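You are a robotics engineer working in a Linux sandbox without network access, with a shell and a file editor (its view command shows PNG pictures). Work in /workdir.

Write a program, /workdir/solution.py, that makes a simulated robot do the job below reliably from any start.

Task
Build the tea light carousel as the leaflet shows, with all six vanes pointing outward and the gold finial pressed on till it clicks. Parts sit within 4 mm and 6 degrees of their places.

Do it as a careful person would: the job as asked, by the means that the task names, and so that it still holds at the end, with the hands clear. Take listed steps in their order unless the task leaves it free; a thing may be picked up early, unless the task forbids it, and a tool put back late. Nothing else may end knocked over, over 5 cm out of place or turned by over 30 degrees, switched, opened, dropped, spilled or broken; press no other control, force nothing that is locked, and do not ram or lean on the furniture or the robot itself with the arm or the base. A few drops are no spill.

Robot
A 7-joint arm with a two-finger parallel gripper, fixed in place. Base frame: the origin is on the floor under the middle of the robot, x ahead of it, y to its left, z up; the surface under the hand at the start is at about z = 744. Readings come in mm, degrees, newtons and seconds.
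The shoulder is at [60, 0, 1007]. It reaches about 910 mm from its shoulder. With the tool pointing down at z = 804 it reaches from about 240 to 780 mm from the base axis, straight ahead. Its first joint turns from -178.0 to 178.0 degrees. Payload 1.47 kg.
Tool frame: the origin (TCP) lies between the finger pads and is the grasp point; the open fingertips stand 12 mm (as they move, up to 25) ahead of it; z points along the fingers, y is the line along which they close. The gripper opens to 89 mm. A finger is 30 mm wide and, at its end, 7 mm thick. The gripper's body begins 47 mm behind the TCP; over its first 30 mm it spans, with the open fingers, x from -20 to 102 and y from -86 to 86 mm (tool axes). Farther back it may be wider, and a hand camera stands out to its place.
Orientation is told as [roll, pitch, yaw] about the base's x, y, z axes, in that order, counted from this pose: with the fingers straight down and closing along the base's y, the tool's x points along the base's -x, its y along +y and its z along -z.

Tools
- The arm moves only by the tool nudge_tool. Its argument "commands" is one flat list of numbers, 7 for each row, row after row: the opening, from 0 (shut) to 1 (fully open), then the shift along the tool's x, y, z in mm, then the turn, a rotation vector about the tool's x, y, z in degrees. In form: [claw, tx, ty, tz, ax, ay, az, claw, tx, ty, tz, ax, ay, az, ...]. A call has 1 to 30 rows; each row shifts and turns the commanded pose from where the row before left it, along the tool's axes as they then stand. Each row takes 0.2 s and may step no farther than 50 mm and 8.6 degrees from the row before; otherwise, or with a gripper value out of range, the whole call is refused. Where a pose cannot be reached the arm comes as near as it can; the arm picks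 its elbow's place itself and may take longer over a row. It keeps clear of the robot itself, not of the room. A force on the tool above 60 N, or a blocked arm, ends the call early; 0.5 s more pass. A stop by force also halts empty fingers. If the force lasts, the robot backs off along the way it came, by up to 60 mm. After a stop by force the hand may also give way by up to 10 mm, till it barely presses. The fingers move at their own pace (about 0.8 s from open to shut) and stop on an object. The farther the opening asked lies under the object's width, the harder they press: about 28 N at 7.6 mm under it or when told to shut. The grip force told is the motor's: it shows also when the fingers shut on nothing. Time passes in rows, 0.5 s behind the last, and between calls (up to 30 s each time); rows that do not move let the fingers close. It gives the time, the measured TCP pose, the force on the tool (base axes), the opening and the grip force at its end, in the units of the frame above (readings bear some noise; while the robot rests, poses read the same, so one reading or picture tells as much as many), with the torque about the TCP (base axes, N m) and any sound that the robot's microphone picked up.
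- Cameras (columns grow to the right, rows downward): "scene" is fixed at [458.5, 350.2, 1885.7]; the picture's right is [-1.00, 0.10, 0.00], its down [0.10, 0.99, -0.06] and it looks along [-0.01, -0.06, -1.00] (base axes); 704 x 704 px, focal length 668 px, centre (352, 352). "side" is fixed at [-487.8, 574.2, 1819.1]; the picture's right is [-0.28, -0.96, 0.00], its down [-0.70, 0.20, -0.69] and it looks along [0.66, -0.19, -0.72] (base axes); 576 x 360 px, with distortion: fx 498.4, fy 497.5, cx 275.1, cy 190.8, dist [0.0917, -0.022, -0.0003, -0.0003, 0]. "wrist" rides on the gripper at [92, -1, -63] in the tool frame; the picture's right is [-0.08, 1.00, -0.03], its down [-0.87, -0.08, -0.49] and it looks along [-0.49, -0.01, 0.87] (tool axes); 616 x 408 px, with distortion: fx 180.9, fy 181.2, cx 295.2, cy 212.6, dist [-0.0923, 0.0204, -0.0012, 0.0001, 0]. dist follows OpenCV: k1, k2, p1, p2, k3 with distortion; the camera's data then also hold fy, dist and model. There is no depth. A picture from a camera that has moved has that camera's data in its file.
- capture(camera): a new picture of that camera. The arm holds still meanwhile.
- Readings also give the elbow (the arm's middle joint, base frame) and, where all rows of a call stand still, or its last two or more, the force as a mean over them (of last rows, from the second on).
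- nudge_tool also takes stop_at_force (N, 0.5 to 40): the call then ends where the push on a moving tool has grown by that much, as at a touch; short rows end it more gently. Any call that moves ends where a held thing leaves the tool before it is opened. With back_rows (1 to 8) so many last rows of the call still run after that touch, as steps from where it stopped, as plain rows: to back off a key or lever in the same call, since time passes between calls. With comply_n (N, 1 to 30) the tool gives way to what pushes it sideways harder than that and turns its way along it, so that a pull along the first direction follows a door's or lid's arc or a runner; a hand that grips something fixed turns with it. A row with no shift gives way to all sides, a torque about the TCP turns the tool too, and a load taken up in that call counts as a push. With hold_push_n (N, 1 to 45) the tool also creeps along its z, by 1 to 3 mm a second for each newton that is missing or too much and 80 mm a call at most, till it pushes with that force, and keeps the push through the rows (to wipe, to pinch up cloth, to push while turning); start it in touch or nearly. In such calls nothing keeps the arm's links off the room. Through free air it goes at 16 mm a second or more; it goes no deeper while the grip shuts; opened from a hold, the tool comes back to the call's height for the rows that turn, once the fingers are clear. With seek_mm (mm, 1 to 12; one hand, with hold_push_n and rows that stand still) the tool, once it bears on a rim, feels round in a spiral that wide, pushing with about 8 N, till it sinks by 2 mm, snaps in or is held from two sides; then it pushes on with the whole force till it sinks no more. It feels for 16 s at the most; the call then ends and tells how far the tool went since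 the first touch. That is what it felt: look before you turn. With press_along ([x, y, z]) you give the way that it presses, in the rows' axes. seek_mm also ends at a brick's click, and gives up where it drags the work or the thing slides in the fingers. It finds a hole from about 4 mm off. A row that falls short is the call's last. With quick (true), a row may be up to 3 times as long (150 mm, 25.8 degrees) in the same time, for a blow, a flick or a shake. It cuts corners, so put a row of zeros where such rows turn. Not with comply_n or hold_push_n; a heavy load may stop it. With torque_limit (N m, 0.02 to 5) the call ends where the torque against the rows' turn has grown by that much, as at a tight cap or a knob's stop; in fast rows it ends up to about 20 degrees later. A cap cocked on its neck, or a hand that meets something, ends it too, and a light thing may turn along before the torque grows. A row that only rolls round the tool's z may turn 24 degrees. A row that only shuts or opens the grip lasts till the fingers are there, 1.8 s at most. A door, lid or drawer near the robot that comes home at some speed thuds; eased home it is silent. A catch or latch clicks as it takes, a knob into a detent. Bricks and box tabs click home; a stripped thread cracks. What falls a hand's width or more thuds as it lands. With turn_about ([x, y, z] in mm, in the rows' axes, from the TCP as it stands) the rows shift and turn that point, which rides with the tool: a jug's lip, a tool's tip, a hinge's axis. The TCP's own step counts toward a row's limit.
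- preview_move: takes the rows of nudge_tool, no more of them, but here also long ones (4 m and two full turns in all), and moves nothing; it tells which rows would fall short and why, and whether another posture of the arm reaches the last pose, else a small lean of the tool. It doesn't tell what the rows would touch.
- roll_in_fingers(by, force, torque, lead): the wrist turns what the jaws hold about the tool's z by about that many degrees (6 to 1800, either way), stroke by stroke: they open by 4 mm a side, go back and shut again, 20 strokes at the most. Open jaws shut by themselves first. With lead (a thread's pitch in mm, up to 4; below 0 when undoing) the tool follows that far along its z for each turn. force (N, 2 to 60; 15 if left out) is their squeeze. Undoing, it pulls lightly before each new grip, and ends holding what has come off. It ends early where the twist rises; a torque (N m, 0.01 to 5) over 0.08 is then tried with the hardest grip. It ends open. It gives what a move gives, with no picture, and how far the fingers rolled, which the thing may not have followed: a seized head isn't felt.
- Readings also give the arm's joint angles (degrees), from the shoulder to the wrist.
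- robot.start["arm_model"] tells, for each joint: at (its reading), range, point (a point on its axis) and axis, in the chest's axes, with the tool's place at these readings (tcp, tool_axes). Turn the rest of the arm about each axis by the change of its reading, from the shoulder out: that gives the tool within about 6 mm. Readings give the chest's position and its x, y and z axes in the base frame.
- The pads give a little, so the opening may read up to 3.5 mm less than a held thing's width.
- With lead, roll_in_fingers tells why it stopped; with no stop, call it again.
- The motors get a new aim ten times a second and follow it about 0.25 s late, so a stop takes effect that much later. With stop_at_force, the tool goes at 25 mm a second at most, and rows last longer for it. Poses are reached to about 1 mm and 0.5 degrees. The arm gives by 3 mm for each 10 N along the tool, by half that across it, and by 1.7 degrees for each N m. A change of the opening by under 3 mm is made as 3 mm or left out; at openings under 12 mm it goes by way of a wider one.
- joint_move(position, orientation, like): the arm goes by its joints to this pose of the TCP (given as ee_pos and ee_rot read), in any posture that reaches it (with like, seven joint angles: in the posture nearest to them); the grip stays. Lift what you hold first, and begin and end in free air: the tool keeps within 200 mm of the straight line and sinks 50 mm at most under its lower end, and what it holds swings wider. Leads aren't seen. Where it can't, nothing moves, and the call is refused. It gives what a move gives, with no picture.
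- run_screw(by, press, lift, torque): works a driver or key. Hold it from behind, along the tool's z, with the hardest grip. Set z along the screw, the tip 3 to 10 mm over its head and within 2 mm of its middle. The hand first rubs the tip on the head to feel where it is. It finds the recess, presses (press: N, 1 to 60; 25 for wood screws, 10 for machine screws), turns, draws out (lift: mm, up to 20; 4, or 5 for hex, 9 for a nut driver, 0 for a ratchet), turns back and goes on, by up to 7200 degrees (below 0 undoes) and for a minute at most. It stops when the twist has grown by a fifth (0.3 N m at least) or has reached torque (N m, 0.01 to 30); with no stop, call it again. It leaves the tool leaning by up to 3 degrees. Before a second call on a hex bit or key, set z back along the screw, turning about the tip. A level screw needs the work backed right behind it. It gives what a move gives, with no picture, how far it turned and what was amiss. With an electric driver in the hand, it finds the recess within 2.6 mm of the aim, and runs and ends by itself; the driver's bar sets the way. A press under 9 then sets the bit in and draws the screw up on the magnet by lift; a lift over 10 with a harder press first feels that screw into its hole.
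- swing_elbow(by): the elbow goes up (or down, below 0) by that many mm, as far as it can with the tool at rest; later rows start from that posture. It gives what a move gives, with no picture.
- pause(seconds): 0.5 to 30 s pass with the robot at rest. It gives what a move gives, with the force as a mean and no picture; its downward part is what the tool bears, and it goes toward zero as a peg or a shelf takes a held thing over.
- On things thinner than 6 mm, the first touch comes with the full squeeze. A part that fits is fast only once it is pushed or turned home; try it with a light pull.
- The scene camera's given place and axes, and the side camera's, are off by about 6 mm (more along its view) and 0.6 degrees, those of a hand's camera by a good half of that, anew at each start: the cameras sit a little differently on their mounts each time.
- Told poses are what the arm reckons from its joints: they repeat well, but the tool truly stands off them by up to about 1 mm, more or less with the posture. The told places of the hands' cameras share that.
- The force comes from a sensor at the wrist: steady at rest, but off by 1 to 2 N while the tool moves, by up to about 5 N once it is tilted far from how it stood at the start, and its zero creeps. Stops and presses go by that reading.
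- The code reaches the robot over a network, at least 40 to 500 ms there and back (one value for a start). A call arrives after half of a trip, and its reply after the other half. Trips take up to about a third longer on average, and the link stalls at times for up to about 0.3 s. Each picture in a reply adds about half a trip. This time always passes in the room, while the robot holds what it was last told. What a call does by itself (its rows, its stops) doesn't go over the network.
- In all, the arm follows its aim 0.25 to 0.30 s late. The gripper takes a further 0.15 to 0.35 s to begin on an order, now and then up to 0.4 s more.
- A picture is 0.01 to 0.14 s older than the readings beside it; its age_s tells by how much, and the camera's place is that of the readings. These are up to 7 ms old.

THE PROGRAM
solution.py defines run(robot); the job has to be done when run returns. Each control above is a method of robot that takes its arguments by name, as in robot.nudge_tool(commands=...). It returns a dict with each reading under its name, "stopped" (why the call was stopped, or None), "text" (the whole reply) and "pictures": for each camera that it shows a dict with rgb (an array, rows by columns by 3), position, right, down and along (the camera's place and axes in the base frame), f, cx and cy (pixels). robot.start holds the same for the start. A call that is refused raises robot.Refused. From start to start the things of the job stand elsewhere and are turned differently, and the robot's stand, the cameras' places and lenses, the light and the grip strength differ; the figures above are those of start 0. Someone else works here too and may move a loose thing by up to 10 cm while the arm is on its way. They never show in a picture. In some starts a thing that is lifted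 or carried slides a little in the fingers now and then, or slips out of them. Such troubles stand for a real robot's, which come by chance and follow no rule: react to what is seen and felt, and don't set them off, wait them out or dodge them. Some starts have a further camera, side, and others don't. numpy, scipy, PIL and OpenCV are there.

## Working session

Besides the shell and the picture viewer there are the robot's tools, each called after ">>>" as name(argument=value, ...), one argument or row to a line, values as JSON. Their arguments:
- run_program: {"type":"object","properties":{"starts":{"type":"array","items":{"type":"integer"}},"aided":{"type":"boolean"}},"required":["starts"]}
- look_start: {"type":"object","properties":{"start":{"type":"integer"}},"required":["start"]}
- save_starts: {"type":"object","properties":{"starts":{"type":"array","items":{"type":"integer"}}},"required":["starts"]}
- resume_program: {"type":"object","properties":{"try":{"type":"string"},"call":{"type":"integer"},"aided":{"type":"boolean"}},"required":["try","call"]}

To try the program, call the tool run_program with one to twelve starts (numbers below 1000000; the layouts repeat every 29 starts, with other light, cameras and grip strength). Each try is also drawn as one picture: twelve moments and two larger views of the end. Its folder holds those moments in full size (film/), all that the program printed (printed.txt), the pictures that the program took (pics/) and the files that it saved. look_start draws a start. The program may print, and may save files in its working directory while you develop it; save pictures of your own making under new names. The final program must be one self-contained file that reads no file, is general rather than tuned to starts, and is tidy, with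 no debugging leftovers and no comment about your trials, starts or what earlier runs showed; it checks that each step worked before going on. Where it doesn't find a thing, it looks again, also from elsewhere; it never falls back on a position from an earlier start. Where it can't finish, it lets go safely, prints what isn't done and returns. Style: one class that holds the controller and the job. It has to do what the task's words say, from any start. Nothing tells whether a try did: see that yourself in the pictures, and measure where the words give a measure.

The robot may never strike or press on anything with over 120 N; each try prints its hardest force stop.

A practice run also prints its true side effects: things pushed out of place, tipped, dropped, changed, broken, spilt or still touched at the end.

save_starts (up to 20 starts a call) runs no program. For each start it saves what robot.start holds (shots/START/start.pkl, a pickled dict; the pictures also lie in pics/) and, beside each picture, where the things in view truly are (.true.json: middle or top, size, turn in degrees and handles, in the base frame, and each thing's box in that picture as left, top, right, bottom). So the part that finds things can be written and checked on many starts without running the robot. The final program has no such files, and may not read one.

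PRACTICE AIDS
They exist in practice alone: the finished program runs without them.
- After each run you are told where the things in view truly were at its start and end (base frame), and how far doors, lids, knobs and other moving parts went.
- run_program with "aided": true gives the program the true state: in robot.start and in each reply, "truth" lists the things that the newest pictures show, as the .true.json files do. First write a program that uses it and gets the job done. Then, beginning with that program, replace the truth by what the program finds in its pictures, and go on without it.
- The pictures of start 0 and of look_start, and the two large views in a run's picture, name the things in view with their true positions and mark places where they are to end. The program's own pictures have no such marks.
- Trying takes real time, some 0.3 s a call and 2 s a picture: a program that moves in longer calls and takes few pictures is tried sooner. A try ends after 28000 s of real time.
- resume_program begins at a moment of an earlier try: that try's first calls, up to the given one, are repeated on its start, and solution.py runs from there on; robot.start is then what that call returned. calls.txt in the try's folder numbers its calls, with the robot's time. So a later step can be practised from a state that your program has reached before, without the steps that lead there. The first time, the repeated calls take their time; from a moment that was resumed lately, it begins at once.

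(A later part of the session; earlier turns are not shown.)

View /workdir/v/a.png

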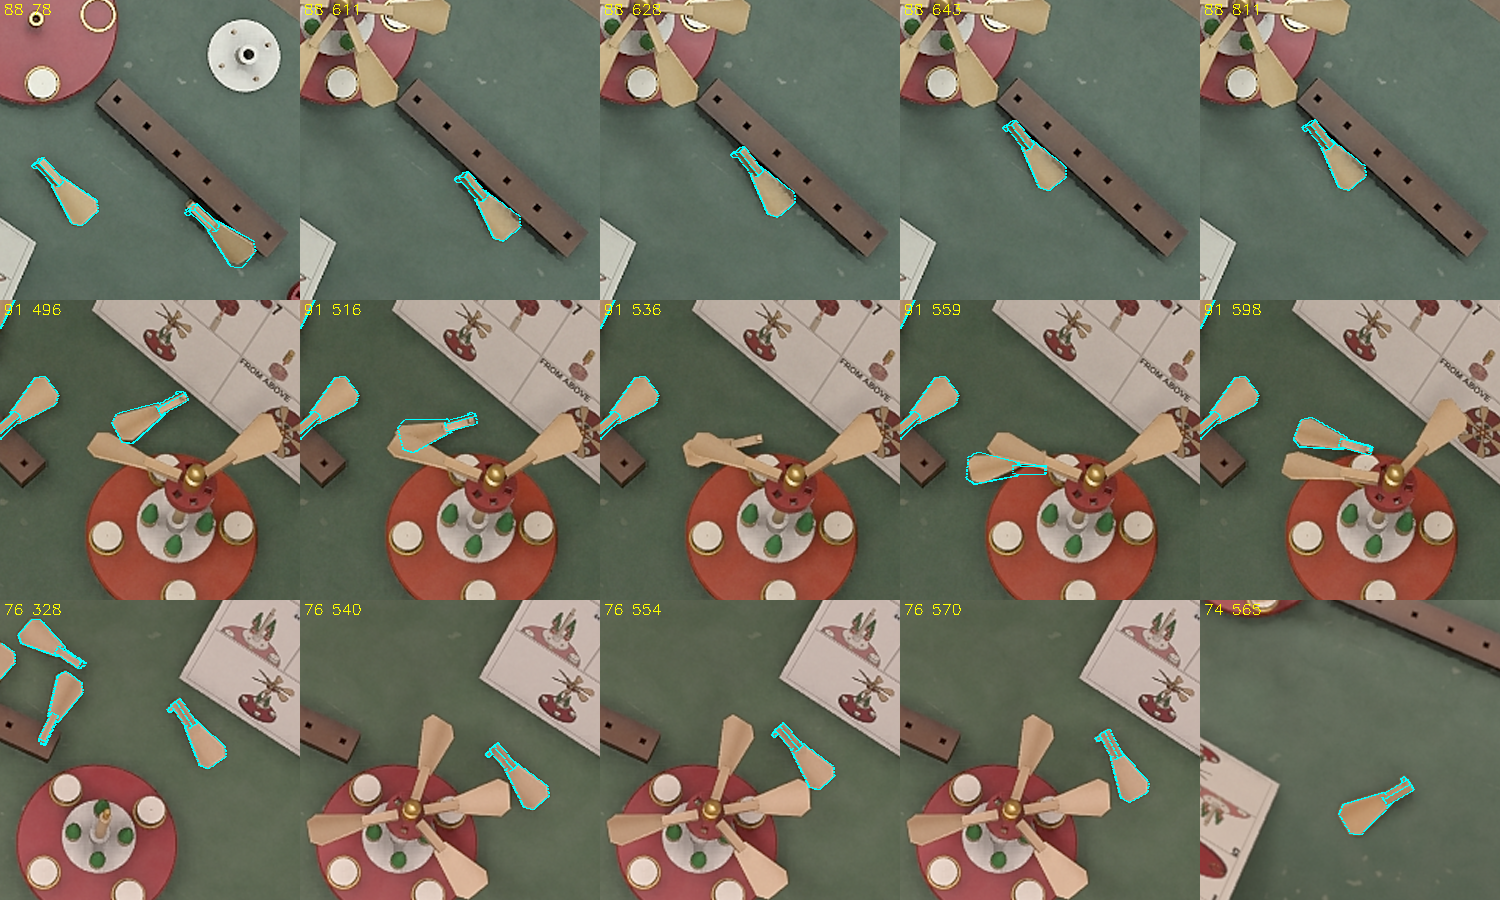

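```bash
cd /workdir; wc -l dev/*.py | tail -40; cat dev/job3.py
```

```text
    36 dev/base.py
    32 dev/col.py
   145 dev/dbg.py
    67 dev/dims.py
    14 dev/dims2.py
    17 dev/dims3.py
    21 dev/dims4.py
    11 dev/ed.py
    22 dev/expl.py
    36 dev/fit0.py
   134 dev/geom.py
   137 dev/head.py
   238 dev/job1.py
   391 dev/job2.py
   488 dev/job3.py
    87 dev/kin.py
     7 dev/mk.py
     7 dev/mont.py
   226 dev/shapes.py
    21 dev/t1.py
     7 dev/t10.py
    19 dev/t11.py
    12 dev/t12.py
    31 dev/t13.py
    20 dev/t2.py
    13 dev/t3.py
     9 dev/t4.py
    32 dev/t5.py
     8 dev/t6.py
    16 dev/t7.py
     8 dev/t8.py
    24 dev/t9.py
    81 dev/tl.py
   284 dev/view.py
    38 dev/view0.py
  2739 total

    # ---- Planning ----

    @cached_property
    def grasps_of_vanes(self):
        return vane_grasps(self.kinds["vane"].shape)

    def grasps(self, name, pose):
        return self.grasps_of_vanes if name == "vane" else round_grasps(name, self.scale, pose.R[2, 2])

    def seat_pose(self, name, slot):
        seat = STEPS[name]
        turned = Pose(R=rz(360 * slot / self.kinds[name].count))
        return self.the(seat.bearer).pose @ turned @ Pose(self.scale * np.array([seat.orbit, 0, seat.height]))

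    def free_slots(self, name):
        return sorted(set(range(self.kinds[name].count)) - {thing.slot for thing in self.all(name)})

    @staticmethod
    def spins(name, grasp):
        """The grasp, turned about the part's axis in all the ways that come to the same."""
        return [grasp._replace(pose=Pose(R=rz(a)) @ grasp.pose) for a in range(0, 360, 15 if name in ROUND else 360)]

    def plan_placing(self, name, grasp, least=1.0):
        """The cost, slot and tool pose of the best way to seat a part held by that grasp.

        Far slots go first, while there is room, and no peg of the turntable is left on the far side."""
        ways, options = [], []
        for slot, spun in product(self.free_slots(name), self.spins(name, grasp)):
            seat = self.seat_pose(name, slot)
            pose, outward = seat.raised(grasp.short) @ spun.pose, unit(seat.p - self.arm.shoulder)
            cost = -(seat.p - self.the(STEPS[name].bearer).pose.p) @ (outward * [1, 1, 0]) / 10
            if name == "turntable":
                cost = (wrap(azimuth_of((pose @ grasp.pose.inv()).R[:, 0]) - azimuth_of(outward) - 45, 90) / 12) ** 2
            ways.append((slot, pose))
            options.append((pose, grasp.width + RELEASE, cost))
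        cost, index = self.choose(options, lift=STEPS[name].depth * self.scale + 40, least=least)
        return (cost, *ways[index]) if index is not None else (cost, None, None)

    def plan_picking(self, thing, for_seating=True):
        """The cost and the grasp of the best way to pick a thing up, so that it can also be seated if asked."""
        grasps = [grasp for grasp in self.grasps(thing.name, thing.pose) if grasp.firm or not for_seating]
        ways = [(number, spun) for number, grasp in enumerate(grasps) for spun in self.spins(thing.name, grasp)]
        poses = [thing.pose @ grasp.pose for _, grasp in ways]
        costs = [grasp.cost + apart(pose, self.tool)[1] / 300 for pose, (_, grasp) in zip(poses, ways)]

        @lru_cache(maxsize=None)
        def placing(number):
            return self.plan_placing(thing.name, grasps[number])[0] if for_seating else 0

        cost, index = self.choose([(pose, grasp.opening, cost) for pose, (_, grasp), cost in zip(poses, ways, costs)],
                                  thing, further=lambda index: placing(ways[index][0]))
        return cost, None if index is None else ways[index][1]

    # ---- Handling ----

    def approach(self, thing, for_seating):
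        """Brings the open fingers over a thing and looks at it from two places.

        Gives the grasp (None if there is none), whether it allows seating, and the pictures."""
        views = []
        while True:
            for direct in (True, False) if for_seating else (False,):
                grasp = self.plan_picking(thing, direct)[1]
                if grasp:
                    break
            if grasp:
                over, self.opening = above(thing.pose @ grasp.pose, 65), grasp.opening
                distance, angle = apart(over, self.tool)
            if views and (not grasp or distance < 20 and angle < 8):
                return grasp, direct, views
            if len(views) > 2:
                self.travel(over)
                return grasp, direct, views
            if not grasp:
                over = self.viewpoint(thing.middle, 190, azimuth_of(thing.middle - self.arm.shoulder), -25)
                if not over:
                    raise Trouble(f"the {thing.name} cannot be reached")
            if not views:
                views.append(self.look_from_beside(over))
            self.travel(over)
            views.append(self.look())
            if not self.recognise(thing, views):
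                self.miss(thing)
            self.check_neighbours(thing, views[-1])

    def grip(self, thing, grasp, views):
        """Comes down on a thing, looks once more and shuts the fingers on it."""
        self.glide(above(thing.pose @ grasp.pose, 65), above(thing.pose @ grasp.pose, 20), pace=15)
        views, tilt = views[-2:] + [self.look()], {"vane": 2.5, "spindle": 0.7}.get(thing.name, 0.1)
        result = fit(views, thing.kind.shape, thing.pose, [2, 2, 0.8, tilt, tilt, 2], self.blockers(thing))
        if result.supports[-1] < 0.2:
            self.miss(thing)
        thing.move_to(result.pose)
        pose = thing.pose @ grasp.pose
        if not self.feel((above(pose, 16), 4), (above(pose, 4), 4), (pose, 1.5)):
            if apart(pose, self.tool)[0] > 3.5:
                raise Trouble(f"the fingers met something on their way to the {thing.name}")
        for opening in grasp.width + GENTLY if thing.name == "tea light" else [0]:
            self.set_fingers(opening)
            if opening < grasp.width and self.reply["grip_force"] > 1.2:
                break
        if not max(-7, -0.5 * grasp.width) < self.width - grasp.width < 3.5 or self.reply["grip_force"] < 1.2:
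            self.set_fingers(grasp.opening)
            raise Trouble(f"the fingers missed the {thing.name}")

    def pick(self, thing, grasp, views):
        self.grip(thing, grasp, views)
        self.held, self.grasp, self.in_hand, self.hold = thing, grasp, self.tool.inv() @ thing.pose, None
        if thing.name == "vane" and 8 < self.width < 2.1 * STEM_HALF * self.scale:
            self.in_hand = squared(self.in_hand)
        self.look_at_hold()
        if thing.name == "spindle" and thing.pose.R[2, 2] > 0.9:
            self.feel((self.aim.shifted((SPINDLE_FOOT + 3) * thing.pose.R[:, 2]), 4), force=15)
        self.glide(self.aim.raised(45), pace=6)

    def let_go(self, opening, rise):
        self.held = None
        self.set_fingers(opening)
        self.glide(above(self.aim, 15), above(self.aim, rise), pace=12)

    def carrying(self, target, like):
        """The tool pose that brings the held part to a target; a round part stays turned as in the pose like."""
        if self.held.name in ROUND:
            R = target.R.T @ like.R @ self.in_hand.R
            target = target @ Pose(R=rz(azimuth_of([R[0, 0] + R[1, 1], R[1, 0] - R[0, 1]])))
        return target @ self.in_hand.inv()

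    def place(self):
        """Seats the held part and checks that it sits there."""
        thing, seat = self.held, STEPS[self.held.name]
        bearer, depth = self.the(seat.bearer), seat.depth * self.scale
        held_as = self.grasp._replace(pose=self.in_hand.inv(), short=self.grasp.short + 1)
        _, slot, planned = self.plan_placing(thing.name, held_as, least=0.1)
        if planned is None:
            raise Trouble(f"there is no room to seat the {thing.name} as it is held")

        def over(height, aside=(0, 0)):
            return beside(self.carrying(self.seat_pose(thing.name, slot) @ Pose(height * UP), planned), *aside)

        self.travel(over(depth + 40))
        for asides in SEARCH:
            views = []
            for pose in list(self.lookouts(bearer, over(depth + 40))):
                self.glide(over(depth + 40), pose, pace=25)
                views.append(self.look_at_hold())
            self.measure_bearer(bearer, views)
            self.glide(over(depth + 40), pace=25)
            if not self.feel((over(depth + 7), 5), force=6):
                raise Trouble(f"the {thing.name} met something over its seat")
            self.measure_bearer(bearer, views + [self.look_at_hold()])
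            if any(self.insert(partial(over, aside=aside), depth) for aside in asides):
                break
        else:
            raise Trouble(f"the {thing.name} did not go in")
        seated, left = over(0) @ self.in_hand, (self.tool.p - over(0).p)[2]
        self.let_go(self.grasp.width + RELEASE, depth + 40)
        self.check_seat(thing, seated, left)

    def insert(self, over, depth):
        """Lowers the held part by feel, slowly at the mouth and at the bottom. Tells whether it went in."""
        def left():
            return (self.tool.p - over(0).p)[2]

        end = self.grasp.short or -2
        legs = [(over(depth + 3), 2), (over(max(depth - 5, end)), 1.2)]
        if depth > end + 15:
            legs.append((over(end + 6), 5))
        if not self.feel(*legs, (over(end), 1.5)) and end + 4.5 < left() < depth - 2:
            self.feel((over(end), 1.5), force=9)
        enough = 3 if self.held.name == "vane" else max(0.62 * depth, min(depth - 10, 25), self.grasp.short + 2)
        if left() < enough:
            return True
        self.glide(self.aim.raised(3), over(depth + 4), pace=8)
        return False

    def check_seat(self, thing, seated, left):
        """Looks whether a part that was let go so far above its seat now sits there; if not, it stays a loose one."""
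        bearer = self.the(STEPS[thing.name].bearer)
        thing.move_to(seated.raised(max(left, 0)))
        views = [self.look(), self.look_from_beside(self.aim)]
        if bearer.name in ("turntable", "hub"):
            bearer.riders.append(thing)
            try:
                self.measure_bearer(bearer, views)
            finally:
                bearer.riders.remove(thing)
            seats = [self.seat_pose(thing.name, slot) for slot in self.free_slots(thing.name)]
            seated = min(seats, key=lambda seat: apart(seat, thing.pose)[0])
        fits = [fit(views, thing.kind.shape, seated.raised(height), [1.5, 1.5, 1.5, 4, 4, 4], self.blockers(thing))
                for height in np.arange(0, max(left, 0) + 4, 3)]
        result = best((each.support - 0.01 * (each.pose.p - seated.p)[2], each) for each in fits)[1]
        thing.move_to(result.pose)
        self.report("  seat", result.support, (seated.inv() @ result.pose).p, turn_of(seated.R.T @ result.pose.R))  #D
        if result.support > 0.3:
            self.count_as_built(thing)

    def slot_under(self, thing):
        """The free slot that a part is in line with, the seat's pose and the part's height over it."""
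        for slot in self.free_slots(thing.name):
            seat = self.seat_pose(thing.name, slot)
            if thing.name in ROUND:
                seat = seat @ Pose(R=rz(azimuth_of(seat.R.T @ thing.pose.R[:, 0])))
            off, tilt = seat.inv()(thing.pose.p), apart(seat, thing.pose)[1]
            if np.hypot(*off[:2]) < 4 and off[2] > -4 and tilt < 12:
                return slot, seat, off[2] + 0.3 * tilt * (thing.name == "tea light")
        return None, None, np.inf

    def count_as_built(self, thing):
        """Counts a part as built in if it sits in a free slot. Tells whether it does."""
        slot, seat, height = self.slot_under(thing)
        if height < (0.75 * STEPS["finial"].depth if thing.name == "finial" else 3.4):
            thing.move_to(seat)
            thing.bearer, thing.slot = self.the(STEPS[thing.name].bearer), slot
            thing.bearer.riders.append(thing)
        return thing.bearer is not None

    def push_home(self, thing, grasp, views):
        """Grips a part that sticks part way in its seat and pushes it down; a pull might take its bearer along."""
        seat = self.slot_under(thing)[1]
        self.grip(thing, grasp, views)
        self.feel((self.aim.raised((seat.p - thing.pose.p)[2] - 2), 1.2), force=10)
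        self.let_go(grasp.width + RELEASE, 60)
        self.check_seat(thing, seat, (thing.pose.p - seat.p)[2])

    def room_around(self, thing, points):
        """How far points are from the table's edge and from all other things, up to 100 mm."""
        gaps = [other.distance(points, np.zeros(len(points)), 100) for other in self.things if other is not thing]
        return min(self.inside_table(points.mean(0)) - 20, *gaps)

    def free_spots(self):
        """Some roomy places on the table, in easy reach."""
        scored = []
        for azimuth, distance in product(range(-110, 111, 4), range(340, 601, 30)):
            spot = (self.arm.shoulder + distance * toward(azimuth)) * [1, 1, 0] + self.level * UP
            room = self.room_around(self.held, spot[None])
            if room > 40:
                scored.append((abs(distance - 480) / 6 + np.linalg.norm(spot - self.tool.p) / 25 - room, spot))
        spots = []
        for _, spot in sorted(scored, key=lambda each: each[0]):
            if all(np.linalg.norm(spot - other) > 60 for other in spots):
                spots.append(spot)
        return spots[:6]

    @staticmethod
    def ways_to_put_down(kind):
        """How a part may be let go over the table and how it then lies; those that leave it upright come first.

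        A part that the hand cannot turn far enough is let go aslant, so that it tips the rest of the way."""
        rests = [rest for rest in kind.rests if kind.grounded(rest).p[2] > rest.p[2] - 3]
        aslant = {"vane": product([0], (35, 42, 50, 58, 66, 72), [-30]), "spindle": product([0], (80, 70, 60, 50), [0])}
        ways = [(rest, rest) for rest in rests]
        for height, pitch, roll in product(range(0, 71, 14), (30, 54), [0]) if kind.name in DISCS else aslant.get(kind.name, ()):
            ways.append((kind.grounded(resting(0, pitch, roll)).raised(height), rests[0]))
        return sorted(ways, key=lambda way: -round(way[1].R[2, 2]))

    def put_down(self):
        """Lays the held part on a free spot, turned so that it is easy to pick up again."""
        thing, kind, opening = self.held, self.held.kind, min(self.grasp.width + 34, FULL_OPENING)
        ways = self.ways_to_put_down(kind)
        outline = kind.centred(ways[-1][1])(kind.shape.edges[::7, 0])
        places = [Pose(spot, rz(yaw)) for spot in self.free_spots() for yaw in range(0, 360, 15)]
        places = [place for place in places if self.room_around(thing, place(outline)) > 15]

        def tool_poses(rest, grasp):
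            upright = min(self.spins(thing.name, grasp), key=lambda spun: (rest @ spun.pose).R[2, 2])
            return [(place @ kind.centred(rest) @ upright.pose).raised(2) for place in places]

        for offered, rest in ways if places else ():
            easiest = min(self.grasps(thing.name, rest), key=lambda grasp: grasp.cost + 12 * tool_poses(rest, grasp)[0].R[2, 2])
            later, poses = tool_poses(rest, easiest), tool_poses(offered, self.grasp._replace(pose=self.in_hand.inv()))
            costs = self.arm.solve([pose.p for pose in later], [pose.R for pose in later])[1] + np.arange(len(later)) / 100
            index = self.choose([(pose, opening, cost) for pose, cost in zip(poses, costs)],
                                further=lambda index: min(self.choose([(later[index], easiest.opening, 0)])[0], 30))[1]
            if index is not None:
                break
        else:
            raise Trouble(f"there is no room to put the {thing.name} down")
        self.travel(poses[index].raised(65))
        self.feel((poses[index].raised(8), 5), (poses[index].raised(-2), 1.5), force=3)
        thing.move_to(places[index] @ kind.centred(rest))
        self.let_go(opening, 65)

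    def push_clear(self, thing):
        """Pushes a part that cannot be gripped where it lies into easier reach, with the shut fingertips."""
        points, ways, options = thing.pose(thing.kind.shape.edges[::3, 0]), [], []
        for heading in range(0, 360, 15):
            way, floor = toward(heading), max(points[:, 2].min(), self.level)
            rooms = [min(self.room_around(thing, points + by * way), 45) for by in (15, 30, 50, 70)]
            reach = np.hypot(*(thing.middle + 70 * way - self.arm.shoulder)[:2])
            cost = abs(reach - 480) / 8 - rooms[-1] / 4 - min(*rooms, 4)
            rear = ((points - thing.middle) @ way)[np.abs((points - thing.middle) @ toward(heading + 90)) < 15].min()
            for turned, lean, back in product(range(0, 360, 45), (0, -15, -30, -45), (12, 25, 45)) if min(rooms) > -12 else ():
                tip = Pose([*(thing.middle + (rear - back) * way)[:2], floor + 4 - lean / 4], hand(heading + turned, lean))
                ways.append((60 + back) * way)
                options.append((tip @ Pose(-tip_ahead(0) * UP), 0, cost - lean / 15))

        def on_the_way(index):
            return max(self.choose([(options[index][0].shifted(share * ways[index]), 0, 0)], thing)[0] for share in (0.3, 0.65, 1))

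        index = self.choose(options, further=on_the_way)[1] if options else None
        if index is None:
            raise Trouble(f"the {thing.name} cannot be reached")
        start, self.opening = options[index][0], 0
        self.travel(start.raised(65))
        if self.feel((start.raised(20), 5), (start, 2.5)):
            self.feel((start.shifted(ways[index]), 3), force=8)
        self.glide(self.aim.shifted(-8 * unit(ways[index])), self.aim.raised(65), pace=12, exactly=False)
        self.things.remove(thing)
        self.survey([thing.name])

    def press_finial(self):
        """Presses the finial's ball with the shut fingertips, harder and harder, until it clicks."""
        finial = self.the("finial")
        ball = finial.pose([0, 0, (FINIAL_TOP - BALL_RADIUS) * self.scale])
        outward = azimuth_of(ball - self.arm.shoulder)
        options = []
        for turned, lean in product(range(0, 360, 15), (0, 8, -8)):
            pose = Pose(ball, hand(outward + turned, lean)) @ Pose(-(tip_ahead(0) + BALL_RADIUS * self.scale) * UP)
            options.append((pose, 0, abs(wrap(turned, 180)) / 20 + abs(lean) / 4 + apart(pose, self.tool)[1] / 200))
        index = self.choose(options, finial)[1]
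        if index is None:
            raise Trouble("the finial cannot be reached")
        pose, self.opening = options[index][0], 0
        self.travel(pose.raised(35))
        if self.feel((pose.raised(5), 5), (pose.raised(-6), 1.2), force=3):
            raise Trouble("the finial is not on the hub")
        for force in (10, 18, 26, 34, 40, 45):
            if not self.clicked:
                self.follow([self.aim] * 6, hold_push_n=force, press_along=(-UP @ self.aim.R).tolist())
        self.follow([self.aim.raised(by) for by in (10, 20, 30, 45, 45, 45)])
        self.aim = self.tool
        if not self.clicked:
            raise Trouble("the finial did not click")

    def spindle_lean(self):
        """Where the hub stands off the base's axis, by a look from two sides."""
        base, hub, views = self.the("base"), self.the("hub"), []
        for turned in (-60, 60):
            self.travel(self.viewpoint(hub.middle, 220, azimuth_of(base.pose.p - self.arm.shoulder) + turned, -10) or self.aim)
            views.append(self.look())
        for bearer in (base, hub):
            self.measure_bearer(bearer, views)
        self.report("  lean", hub.pose.p - base.pose.p)  #D
        return (hub.pose.p - base.pose.p) * [1, 1, 0]

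    def straighten(self):
        """The first vanes tip the spindle in its socket. To right it, the fingers close loosely round the finial's ball."""
        finial, off, width = self.the("finial"), self.spindle_lean(), 2 * BALL_RADIUS * self.scale + 1
        ball = [*self.the("base").pose.p[:2], finial.pose.p[2] + (FINIAL_TOP - BALL_RADIUS) * self.scale]
        options = [(Pose(ball, hand(azimuth_of(off) + 90 + turned, lean)) @ Pose((5 - tip_ahead(width)) * UP), width + 18,
                    abs(wrap(turned, 180)) / 5 + abs(lean) / 5) for turned, lean in product(range(0, 360, 15), (0, 10, -10))]
        index = self.choose(options, finial, least=4)[1] if np.linalg.norm(off) > 1.5 else None
        if index is not None:
            pose, self.opening, _ = options[index]
            self.travel(pose.raised(45))
            if not self.feel((pose.raised(20), 5), (pose, 2.5), force=3):
                raise Trouble("the fingers met something on their way to the finial")
            for opening in (width + 8, width + 4, width):
                self.set_fingers(opening)
            self.let_go(width + 10, 45)
            off = self.spindle_lean()
        if np.linalg.norm(off) > 3:
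            raise Trouble("the spindle still leans")
        self.upright = True

    def turn_needed(self, name, point):
        """The least turn of a part's bearer that brings a free slot round toward a point."""
        axis = self.the(STEPS[name].bearer).pose.p
        return min((wrap(azimuth_of(point - axis) - azimuth_of(self.seat_pose(name, slot).p - axis))
                    for slot in self.free_slots(name)), key=abs)

    def turn_bearer(self, name, angle):
        """Turns the turntable by a tree or the hub by a vane, by 50 degrees at most."""
        bearer = self.the(STEPS[name].bearer)
        rider = min((thing for thing in bearer.riders if thing.name == name), key=self.reach_to)
        grasp, _, views = self.approach(rider, False)
        if not grasp:
            raise Trouble(f"the {bearer.name} cannot be turned")
        self.grip(rider, grasp, views)
        hold = bearer.pose.inv() @ self.aim
        self.follow([bearer.pose @ Pose(R=rz(a)) @ hold for a in np.linspace(0, np.clip(angle, -50, 50), 20)], stop_at_force=8)
        bearer.move_to(self.aim @ hold.inv())
        self.let_go(grasp.width + RELEASE, 65)

    # ---- The job ----

    def reach_to(self, thing):
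        return np.linalg.norm(thing.middle - self.arm.shoulder)

    def off_base(self, thing):
        base = self.the("base")
        return np.hypot(*(thing.middle - base.middle)[:2]) - base.kind.shape.radius

    def within_reach(self, name):
        """Whether a free slot can be reached with one of the usual grasps."""
        grasps = sorted((grasp for grasp in self.grasps(name, Pose()) if grasp.firm), key=lambda grasp: grasp.cost)
        return any(np.isfinite(self.plan_placing(name, grasp)[0]) for grasp in grasps[:20])

    def build_in(self, name):
        """Brings one part of that name nearer to its place. One on or next to the carousel goes first."""
        if self.held:
            return self.place() if self.grasp.firm else self.put_down()
        if len(self.all(name)) < self.kinds[name].count and self.failures < 2 or not self.loose(name):
            raise Trouble(f"a {name} was not found")
        loose = sorted(self.loose(name), key=lambda thing: (min(self.off_base(thing), 70), self.reach_to(thing)))
        astray = self.off_base(loose[0]) < 0
        can_turn = name in ("tree", "vane") and len(loose) < len(self.all(name))
        if can_turn and not astray and not self.within_reach(name):
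            return self.turn_bearer(name, self.turn_needed(name, self.arm.shoulder))
        thing = loose[0 if astray else max(self.failures - 1, 0) % len(loose)]
        grasp, direct, views = self.approach(thing, True)
        if self.count_as_built(thing):
            return None
        if not grasp:
            under_vanes = can_turn and name == "vane" and self.off_base(thing) < 60
            angle = self.turn_needed(name, thing.pose.p) if under_vanes else 0
            return self.turn_bearer(name, angle) if abs(angle) > 12 else self.push_clear(thing)
        if name != "tea light" and self.slot_under(thing)[2] < STEPS[name].depth * self.scale - 2:
            return self.push_home(thing, grasp, views)
        self.pick(thing, grasp, views)
        return self.place() if direct else self.put_down()

    def next_part(self):
        return next(filter(self.free_slots, STEPS), None)

    def next_step(self):
        """The words for the first step that is not done, and its action."""
        if not self.calibrated:
            return "finding the base", self.prepare
        if not self.free_slots("finial") and not self.clicked:
            return "pressing the finial on", self.press_finial
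        if name := self.next_part():
            return f"{name} ({len(self.free_slots(name))} to go)", partial(self.build_in, name)
        return None if self.upright else ("setting the spindle upright", self.straighten)

    def prepare(self):
        self.things = []
        self.survey(TALL)
        self.check_tall_things()
        self.calibrate()
        self.things = self.all("base")
        self.survey(self.kinds)
        self.check_tall_things()
        self.calibrated = True

    def check_tall_things(self):
        """The arm does not come down before it knows what stands in its way, unless that cannot be found at all."""
        for name in TALL if self.failures < 4 else ():
            self.the(name)

    def recover(self):
        """Draws the hand back, puts down what it holds and looks at the table afresh."""
        with suppress(*TROUBLES):
            self.feel((above(self.aim, 50), 5), force=12)
        if self.held:
            with suppress(*TROUBLES):
                self.put_down()
        if self.calibrated and not self.held:
            with suppress(*TROUBLES):
                self.survey([self.next_part() or "base"])

    def withdraw(self):
        """Lowers what is still held till it touches, lets go and parks the arm."""
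        if self.held:
            with suppress(*TROUBLES):
                self.feel((self.aim.raised(self.level - self.aim.p[2]), 3), force=3)
                self.let_go(self.grasp.opening, 65)
        for pose in self.parking_places():
            with suppress(*TROUBLES):
                return self.travel(pose)

    def run(self):
        tries, failures = Counter(), Counter()
        while step := self.next_step():
            words, action = step
            tries[words] += 1
            self.failures = failures[words]
            if tries[words] > TRIES:
                print(f"Not done: {words} and the steps after it.")
                break
            try:
                action()
            except TROUBLES as trouble:
                print(f"{words}: {trouble}.")
                self.failures = failures[words] = failures[words] + 1
                self.recover()
        self.withdraw()
```

```bash
cd /workdir; cat dev/shapes.py; cat dev/t13.py; cat dev/x
```

```text
def ball_profile(radius, z):
    return [(max(radius * np.cos(a), 0.05), z + radius * np.sin(a)) for a in np.radians(np.arange(-90, 91, 15))]


def resting(z=0.0, pitch=0.0, roll=0.0):
    return Pose([0, 0, z], ry(pitch) @ rx(roll))


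class Kind:
    """One sort of thing: its shape, its main colour and the ways in which it can lie, or lean on something.

    period is the turn about its own z that leaves it unchanged, 0 for any turn."""

    def __init__(self, name, scale, parts, paint, count=1, period=0, rests=(resting(),), face=None):
        self.name, self.paint, self.count, self.period = name, paint, count, period
        self.shape = Shape(parts, scale)
        self.rests = [Pose(rest.p * scale, rest.R) for rest in rests]
        slants = product((-15, 30), (-30, 150)) if name == "vane" else product((20, 45, 70), [0])
        self.slants = [self.grounded(resting(0, pitch, roll)) for pitch, roll in slants]
        painted = Shape(face, scale).solids if face else [s for s in self.shape.solids if s.paint == paint]
        self.patches = [np.vstack([s.corners, s.edges[::7, 0]]) for s in painted]

    def face(self, pose):
        """The convex patches, as points, that show the thing's colour. A tea light is bright only where it faces up."""
        if self.name != "tea light":
            return self.patches
        heights = self.shape.corners @ (np.sign(pose.R[2, 2]) * UP if abs(pose.R[2, 2]) > 0.4 else pose.R[2])
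        return [self.shape.corners[heights > heights.max() - 2.5]]

    def grounded(self, pose):
        return pose.raised(-pose(self.shape.corners)[:, 2].min())

    def centred(self, rest):
        """A way of lying, with the thing's middle over the origin."""
        return rest.shifted(-rest(self.shape.middle) * [1, 1, 0])

    def yaws(self, rest, spot):
        """The turns that are worth trying for one that lies at a spot."""
        if self.name == "leaflet":
            return azimuth_of(spot) + np.arange(-70, 71, 10)
        if rest.R[2, 2] < 0.9999:
            return np.arange(0, 360, 10)
        return [0] if self.name in ROUND else np.arange(0, self.period, 10)


def make_kinds(scale):
    """The kit and the things around it, in mm for a base of 224 mm."""
    quarters = toward(np.arange(0, 360, 90))
    base = [lathe([(112, 0), (112, 16.5), (109.3, 19.7)], "red"),
            lathe([(9, 19.7), (9, SOCKET_TOP)], "gold"), round_hole(5.95, SOCKET_TOP)]
    for at in RING_ORBIT * quarters:
        base += [lathe([(23.05, 19.7), (23.05, 24.5)], "gold", at), round_hole(20.6, 24.5, at)]
    spindle = [lathe([(3, -SPINDLE_FOOT), (4, 2 - SPINDLE_FOOT), (4, 0)], "gold"), lathe([(12, 0), (12, COLLAR_TOP)], "wood"),
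               lathe([(7, COLLAR_TOP), (7, SHAFT_TOP - 2), (6, SHAFT_TOP)], "wood", pitch=3),
               lathe([(3.9, SHAFT_TOP), (3.9, PIN_TOP - 2), (2.9, PIN_TOP)], "gold")]
    turntable = [lathe([(48.9, 0), (48.9, DISC_TOP)], "white"), lathe([(13, DISC_TOP), (13, 27.7)], "white"),
                 round_hole(7.5, 27.7)]
    turntable += [lathe([(2.9, DISC_TOP), (2.9, PEG_TOP - 1), (2.3, PEG_TOP)], "wood", at)
                  for at in PEG_ORBIT * quarters]
    tree = [lathe([(10.95, 0), (10.95, 16)], "wood"), lathe([(10.65, 16), (6, 29.7)], "green"),
            lathe([(8.9, 29.7), (3.95, 43.7)], "green"), lathe([(6.8, 43.7), (0.6, 58)], "green")]
    hub = [lathe([(28.5, 0), (28.5, HUB_TOP)], "red")]
    hub += [square_hole(HOLE_ORBIT, half, z).placed(Pose(R=rz(a)))
            for a in range(0, 360, 60) for half, z in ((4.65, HUB_TOP), (3.5, HUB_TOP - 1.3))]
    finial = [lathe([(9.95, 0), (9.95, 24), (5.4, 26.8)], "gold"), lathe(ball_profile(BALL_RADIUS, FINIAL_TOP - BALL_RADIUS), "gold")]
    square = np.array([(-1, -1, 0), (1, -1, 0), (1, 1, 0), (-1, 1, 0)])
    blade = [(31.4, -9), (88.1, -22.8), (100, -14.9), (100, 14.9), (88.1, 22.8), (31.4, 9)]
    vane = [box((-4.9, 37.1), (-5.4, 5.4), (-STEM_HALF, STEM_HALF), "wood"),
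            Solid([half * square - z * UP for half, z in ((2.3, VANE_PEG), (3, VANE_PEG - 1), (3, STEM_HALF))], "wood"),
            prism(blade, -1, 1, "wood").placed(Pose(R=rx(30)))]
    leaflet, sheet = ([Solid([[(0, y, 0), (156, y, 257), (x, y, z)] for y in (-212, 212)], "white", pitch=10)]
                      for x, z in ((290, 0), (157, 256)))
    kinds = [
        Kind("leaflet", 1.0, leaflet, "white", period=360, face=sheet),
        Kind("base", scale, base, "red", period=90),
        Kind("rack", scale, [box((-150, 150), (-22, 22), (-13, 13), "brown", pitch=4)], "brown", period=180,
             rests=(resting(13), resting(22, roll=90))),
        Kind("block", scale, [box((-35.5, 35.5), (-35.5, 35.5), (0, BLOCK_TOP), "brown")], "brown", period=90),
        Kind("turntable", scale, turntable, "white", period=90),
        Kind("hub", scale, hub, "red", period=60, rests=(resting(), resting(28.5, 90))),
        Kind("spindle", scale, spindle, "wood", rests=(resting(BLOCK_TOP), resting(12.2, 92.1))),
        Kind("vane", scale, vane, "wood", 6, 360,
             (resting(18.6, 10, -29), resting(16.6, 7.4, -41), resting(32, 2), resting(6.5, -7.4, -80),
              resting(7.2, 0, 165.3), resting(7.7, 0, 133))),
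        Kind("tea light", scale, [lathe([(18.95, 0), (18.95, 15.4)], "white")], "white", 4,
             rests=(resting(), resting(18.95, 90))),
        Kind("tree", scale, tree, "green", 4, rests=(resting(), resting(13.1, 98.4))),
        Kind("finial", scale, finial, "gold", rests=(resting(9.95, 90), resting())),
    ]
    return {kind.name: kind for kind in kinds}


def tip_ahead(opening):
    """How far the fingertips stand ahead of the TCP; they swing on 55 mm links."""
    return np.sqrt(55**2 - (opening / 2 - 9) ** 2) - 29.9


@lru_cache(maxsize=None)
def gripper_shape(opening):
    """Fingers, links and body in the tool frame."""
    half, tip = opening / 2, tip_ahead(opening)
    swing = np.arcsin((half - 9) / 55) + np.radians(26.5)
    inner = [(half + 1, tip - 41), (half + 15, tip - 41), (half + 16, tip - 50), (27, -77), (13, -77)]
    outer = [(half + 15, tip - 42), (half + 31, tip - 56), (35 + 58 * np.sin(swing), 58 * np.cos(swing) - 91), (38, -96)]
    parts = []
    for side in (1, -1):
        parts += [box((-15, 15), (side * half, side * (half + 6.5)), (tip - 41, tip), "pad"),
                  box((-8, 8), (side * (half + 6), side * (half + 13)), (tip - 44, tip - 12), "grey")]
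        parts += [Solid([[(x, side * y, z) for y, z in outline] for x in (-width, width)], "grey")
                  for outline, width in ((inner, 15), (outer, 7))]
    parts.append(Solid([[(-x, -52, z), (x, -52, z), (x, 52, z), (-x, 52, z)] for x, z in ((21, -45), (38, -150))], "white"))
    parts.append(box((-56, -28), (-27, 27), (-122, -80), "grey"))
    return Shape(parts)


def skin(solids, pitch=7.0):
    """Points all over the surfaces of convex bodies."""
    points = []
    for solid in solids:
        spans = [np.arange(lo + 0.5, hi, pitch) for lo, hi in zip(solid.corners.min(0), solid.corners.max(0))]
        grid = np.stack(np.meshgrid(*spans), -1).reshape(-1, 3)
        depth = grid @ solid.normals.T - solid.offsets
        nearest, depth = depth.argmax(1), depth.max(1)
        shell = (depth < 0) & (depth > -pitch)
        creases = solid.edges[(solid.edges[:, 2] * solid.edges[:, 3]).sum(1) < 0.82, 0]
        points += [(grid - depth[:, None] * solid.normals[nearest])[shell], solid.corners, creases[::3]]
    return np.vstack(points)


def round_grasps(name, scale, upright):
    """Grasps across a round part whose axis has that upward share, with the tool leaning in the part's x-z plane.

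    Those off the middle of the pads, or less deep, only serve to fetch the part from a tight spot."""
    radius, low, along, play = {"tea light": (18.95, 5.6, 13, 12), "spindle": (7, 114, 100, 14),
                                "turntable": (13, 7.6, 16, 12), "tree": (10.95, 2.8, 7, 10),
                                "hub": (28.5, 3.5, 13, 10), "finial": (9.95, 6, 10, 10)}[name]
    width, grasps, lying, inverted = 2 * radius * scale, [], abs(upright) < 0.7, upright <= -0.7
    leans = ((45, 53, 61, 75, 90, 105, 120) if lying else (52, 58, 64) if inverted else (34, 40) if name == "turntable"
             else (0, 10, 18, 26, 34))
    for lean, (aside, back) in product(sorted({*leans, *np.negative(leans)}), ((0, 0), (10, 0), (-10, 0), (0, 4.5))):
        R, usual = hand(0, lean), not (aside or back)
        reach, sink = 15 * np.abs(R[[0, 2], 0])
        if lying:
            tip = [np.sign(lean) * max(reach + 2.2 - width / 2, -9), 0, along * scale]
        else:
            beyond = 9 if inverted else 0 if aside else 1 if name == "turntable" else 5
            tip = [-np.sign(lean) * beyond, 0, low * scale + sink]
        short = max(1.2 * (name == "tea light"), 1.8 + sink - tip[2])
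        pose = Pose(tip, R) @ Pose([aside, 0, -tip_ahead(width) - min(back, radius - 5.5)])
        grasps.append(Grasp(resting(HUB_TOP * scale, 180) @ pose if inverted else pose, width, width + (play if usual else 7), short,
                            (100 / lean if inverted else lean / 45) ** 2 + 0.2 * (lean < 0) + 5 * (not usual), usual and abs(lean) < 65 and not inverted))
    return grasps


def vane_grasps(shape):
    """Grasps on a vane's stem or peg that miss the rest of it.

    The firm ones lie on the stem's flats, from above. From below, only those that lean far can turn the vane over."""
    stem, peg, blade = skin(shape.solids[:1], 1.0), skin(shape.solids[1:2], 1.0), skin(shape.solids[2:], 2.0)
    neck, grasps = blade[:, 0].min(), []
    ways = [*product((0, 180), (0, 6, 12), range(-40, 41, 10), (-1, 0.5, 2, 3.5), [neck - 17.5]),
            *product((0, 180), (20, 30, 42), range(-30, 31, 10), (2, 3.5, 5, 6.5), (neck - 17.5, neck - 13)),
            *product((0, 180), (52, 62, 70, 80), range(-30, 31, 10), (-0.5, 1, 2.5, 4, 5.5), (neck - 17.5, neck - 11.5)),
            *product([0], (180, 187), (-48, -55, -62), range(-13, -7), [neck - 10]),
            *product((0, 180), [180], range(-30, 31, 15), range(-6, 3, 2), [neck - 17.5]),
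            *product((90, 270), range(135, 226, 15), [0], (-7.5, -9), [0])]
    for side, roll, lean, depth, along in ways:
        part, rest, askew = (peg, stem, 0) if side % 180 else (stem, np.vstack([peg, blade]), abs(wrap(roll, 90)))
        tip = Pose(R=rx(roll)) @ Pose([along, 0, -depth], hand(side, lean))
        part, rest = tip.inv()(part), tip.inv()(rest)
        width, slack = np.ptp(part[:, 1]), 1.5 if askew > 15 else 0
        held = part[(np.abs(part[:, 0]) < 15) & (part[:, 2] < -2.2 * slack), 1]
        area = min((held > width / 2 - 1.5).sum(), (held < 1.5 - width / 2).sum())
        in_the_way = (np.abs(rest[:, 0]) < 16.5) & (rest[:, 2] < 0.5) & (np.abs(rest[:, 1]) > width / 2 + slack)
        if area > (45 if slack else 28) and not in_the_way.any():
            cost = 300 / area + 0.06 * askew + (lean / 35) ** 2 + (side > 0) + 20 * (roll > 90 and lean > -45)
            firm = roll < 15 and area > 90
            grasps.append(Grasp(tip @ Pose(-tip_ahead(width) * UP), width, width + 7, 0, cost, firm))
    return grasps


def squared(vane):
    """A vane's pose in the tool frame once the pads have turned its stem flat between them."""
    flat, pivot = np.abs(vane.R[1]).argmax(), vane([14, 0, 0])
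    swing = np.cross(vane.R[:, flat] * np.sign(vane.R[1, flat]), [0, 1, 0])
    return Pose(pivot * [1, 0, 1], turn(unit(swing) * np.degrees(np.arcsin(np.linalg.norm(swing))))) @ vane.shifted(-pivot)


class Thing:
    """A thing on the table. Once built in, it has a bearer and a slot on it."""

    def __init__(self, kind, pose):
        self.kind, self.name = kind, kind.name
        self.seen_close = False
        self.bearer = self.slot = None
        self.riders = []
        self.pose = pose
        self.move_to(pose)

    def move_to(self, pose):
        """Takes the riders along, and notes the room that the thing and all that is under it take up."""
        for rider in self.riders:
            rider.move_to(pose @ self.pose.inv() @ rider.pose)
        self.pose, self.middle, self.columns = pose, pose(self.kind.shape.middle), []
        for solid in self.kind.shape.solids:
            corners = pose(solid.corners)
            corners = np.vstack([corners, corners - 400 * UP])
            faces = np.unique(ConvexHull(corners).equations.round(5), axis=0)
            self.columns.append((corners.min(0), corners.max(0), faces))

    def with_riders(self):
        """The shape of the thing together with what sits on it."""
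        riders = [solid.placed(self.pose.inv() @ rider.pose) for rider in self.riders for solid in rider.kind.shape.solids]
        return Shape(self.kind.shape.parts + riders, span=self.kind.shape.radius + 20)

    def distance(self, points, margins, far):
        """The least distance of points, each less its margin, as long as it is under far."""
        near = np.hypot(*(points - self.middle)[:, :2].T) < self.kind.shape.radius + margins + far
        points, margins, least = points[near], margins[near], far
        for low, high, faces in self.columns if near.any() else ():
            outside = np.maximum(low - points, points - high).max(1)
            near = outside < margins + least
            if near.any():
                gaps = np.maximum((points[near] @ faces[:, :3].T + faces[:, 3]).max(1), outside[near])
                least = min(least, (gaps - margins[near]).min())
        return least
def scenes(r,s,ns,c,mm=200,size=300):
    R=Run((r,s));ims=[]
    for n0 in ns:
        n=min(n for n,e in R.L.items() if n>=n0 and e['cam']=='scene');j,v=R.at(n,'after');p=np.array([*c,j.level])
        im=overlay(v,[(t.kind.shape,t.pose) for t in j.loose('vane')],v.project(p),mm*v.pixels_per_mm(p),size);cv2.putText(im,f'{s} {n}',(3,14),0,0.5,(0,255,255));ims.append(im)
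    return ims
def drags(runs='02[3-9] 03[4-9]'):
    for d in sorted(sum((glob.glob('/workdir/runs/%s_*'%r) for r in runs.split()),[])):
        r,s=map(int,d.split('/')[-1].split('_start'));last=None
        for l in open(d+'/printed.txt'):
            if ' DRAG ' in l:
                n=int(l.split()[0]);p=np.array(l.split('[')[1].split(']')[0].split(),float)
                if last is not None and np.linalg.norm(p-last)<5: continue
                last=p;R=Run((r,s));j,v=R.at(max(k for k in R.L if k<=n),'after',cls=Carousel);j.calibrated=True
                yield r,s,n,j,min(j.things,key=lambda t:np.linalg.norm(t.pose.p-p))
def why(j,t):
    G=[sp for g in j.grasps(t.name,t.pose) for sp in j.spins(t.name,g)];P=[t.pose@g.pose for g in G];A=[above(p,65) for p in P]
    q,aw=j.arm.solve([p.p for p in P],[p.R for p in P]);q2,aw2=j.arm.solve([p.p for p in A],[p.R for p in A]);names=['table']+[x.name+('*' if x.bearer else '') for x in j.things if x is not t]
    ok=np.flatnonzero(np.isfinite(aw+aw2));C=Counter();bestgap=-99
    for i in ok:
        g=j.gaps(P[i],q[i],G[i].opening,t)
        if g[0]<1: C['table']+=1;continue
        g=np.minimum(g,j.gaps(A[i],q2[i],G[i].opening,t));C['+'.join(sorted({names[k] for k in np.flatnonzero(g<1)})) or 'FREE']+=1;bestgap=max(bestgap,g.min())
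    return '%d/%d'%(len(ok),len(G)),dict(C.most_common(4)),round(float(bestgap),1)
def topview(j,t,extra=(),size=250,mm=220):
    im=np.full((size,size,3),40,np.uint8);k=size/2/mm;c=t.middle[:2];px=lambda p:np.round((np.asarray(p)[...,:2]-c)*[k,-k]+size/2).astype(np.int32)
    for x in sorted(j.things,key=lambda x:x.middle[2]*(x.name!='leaflet')):
        for so in x.kind.shape.solids: cv2.fillConvexPoly(im,cv2.convexHull(px(x.pose(so.corners))),(0,255,255) if x is t else [0.7*a for a in COL.get(so.paint,(99,99,99))])
    for i,p in enumerate(extra):
        for so in t.kind.shape.solids: cv2.polylines(im,[cv2.convexHull(px(p(so.corners)))],True,[(0,255,0),(255,255,255),(255,0,255)][i%3])
    cv2.line(im,px(c+150*unit(j.arm.shoulder[:2]-c)).tolist(),px(j.arm.shoulder).tolist(),(200,200,200));return im
#!/bin/bash
cd /workdir; export OMP_NUM_THREADS=1
python3 -c "exec(open('/workdir/dev/tl.py').read())
$1"
```

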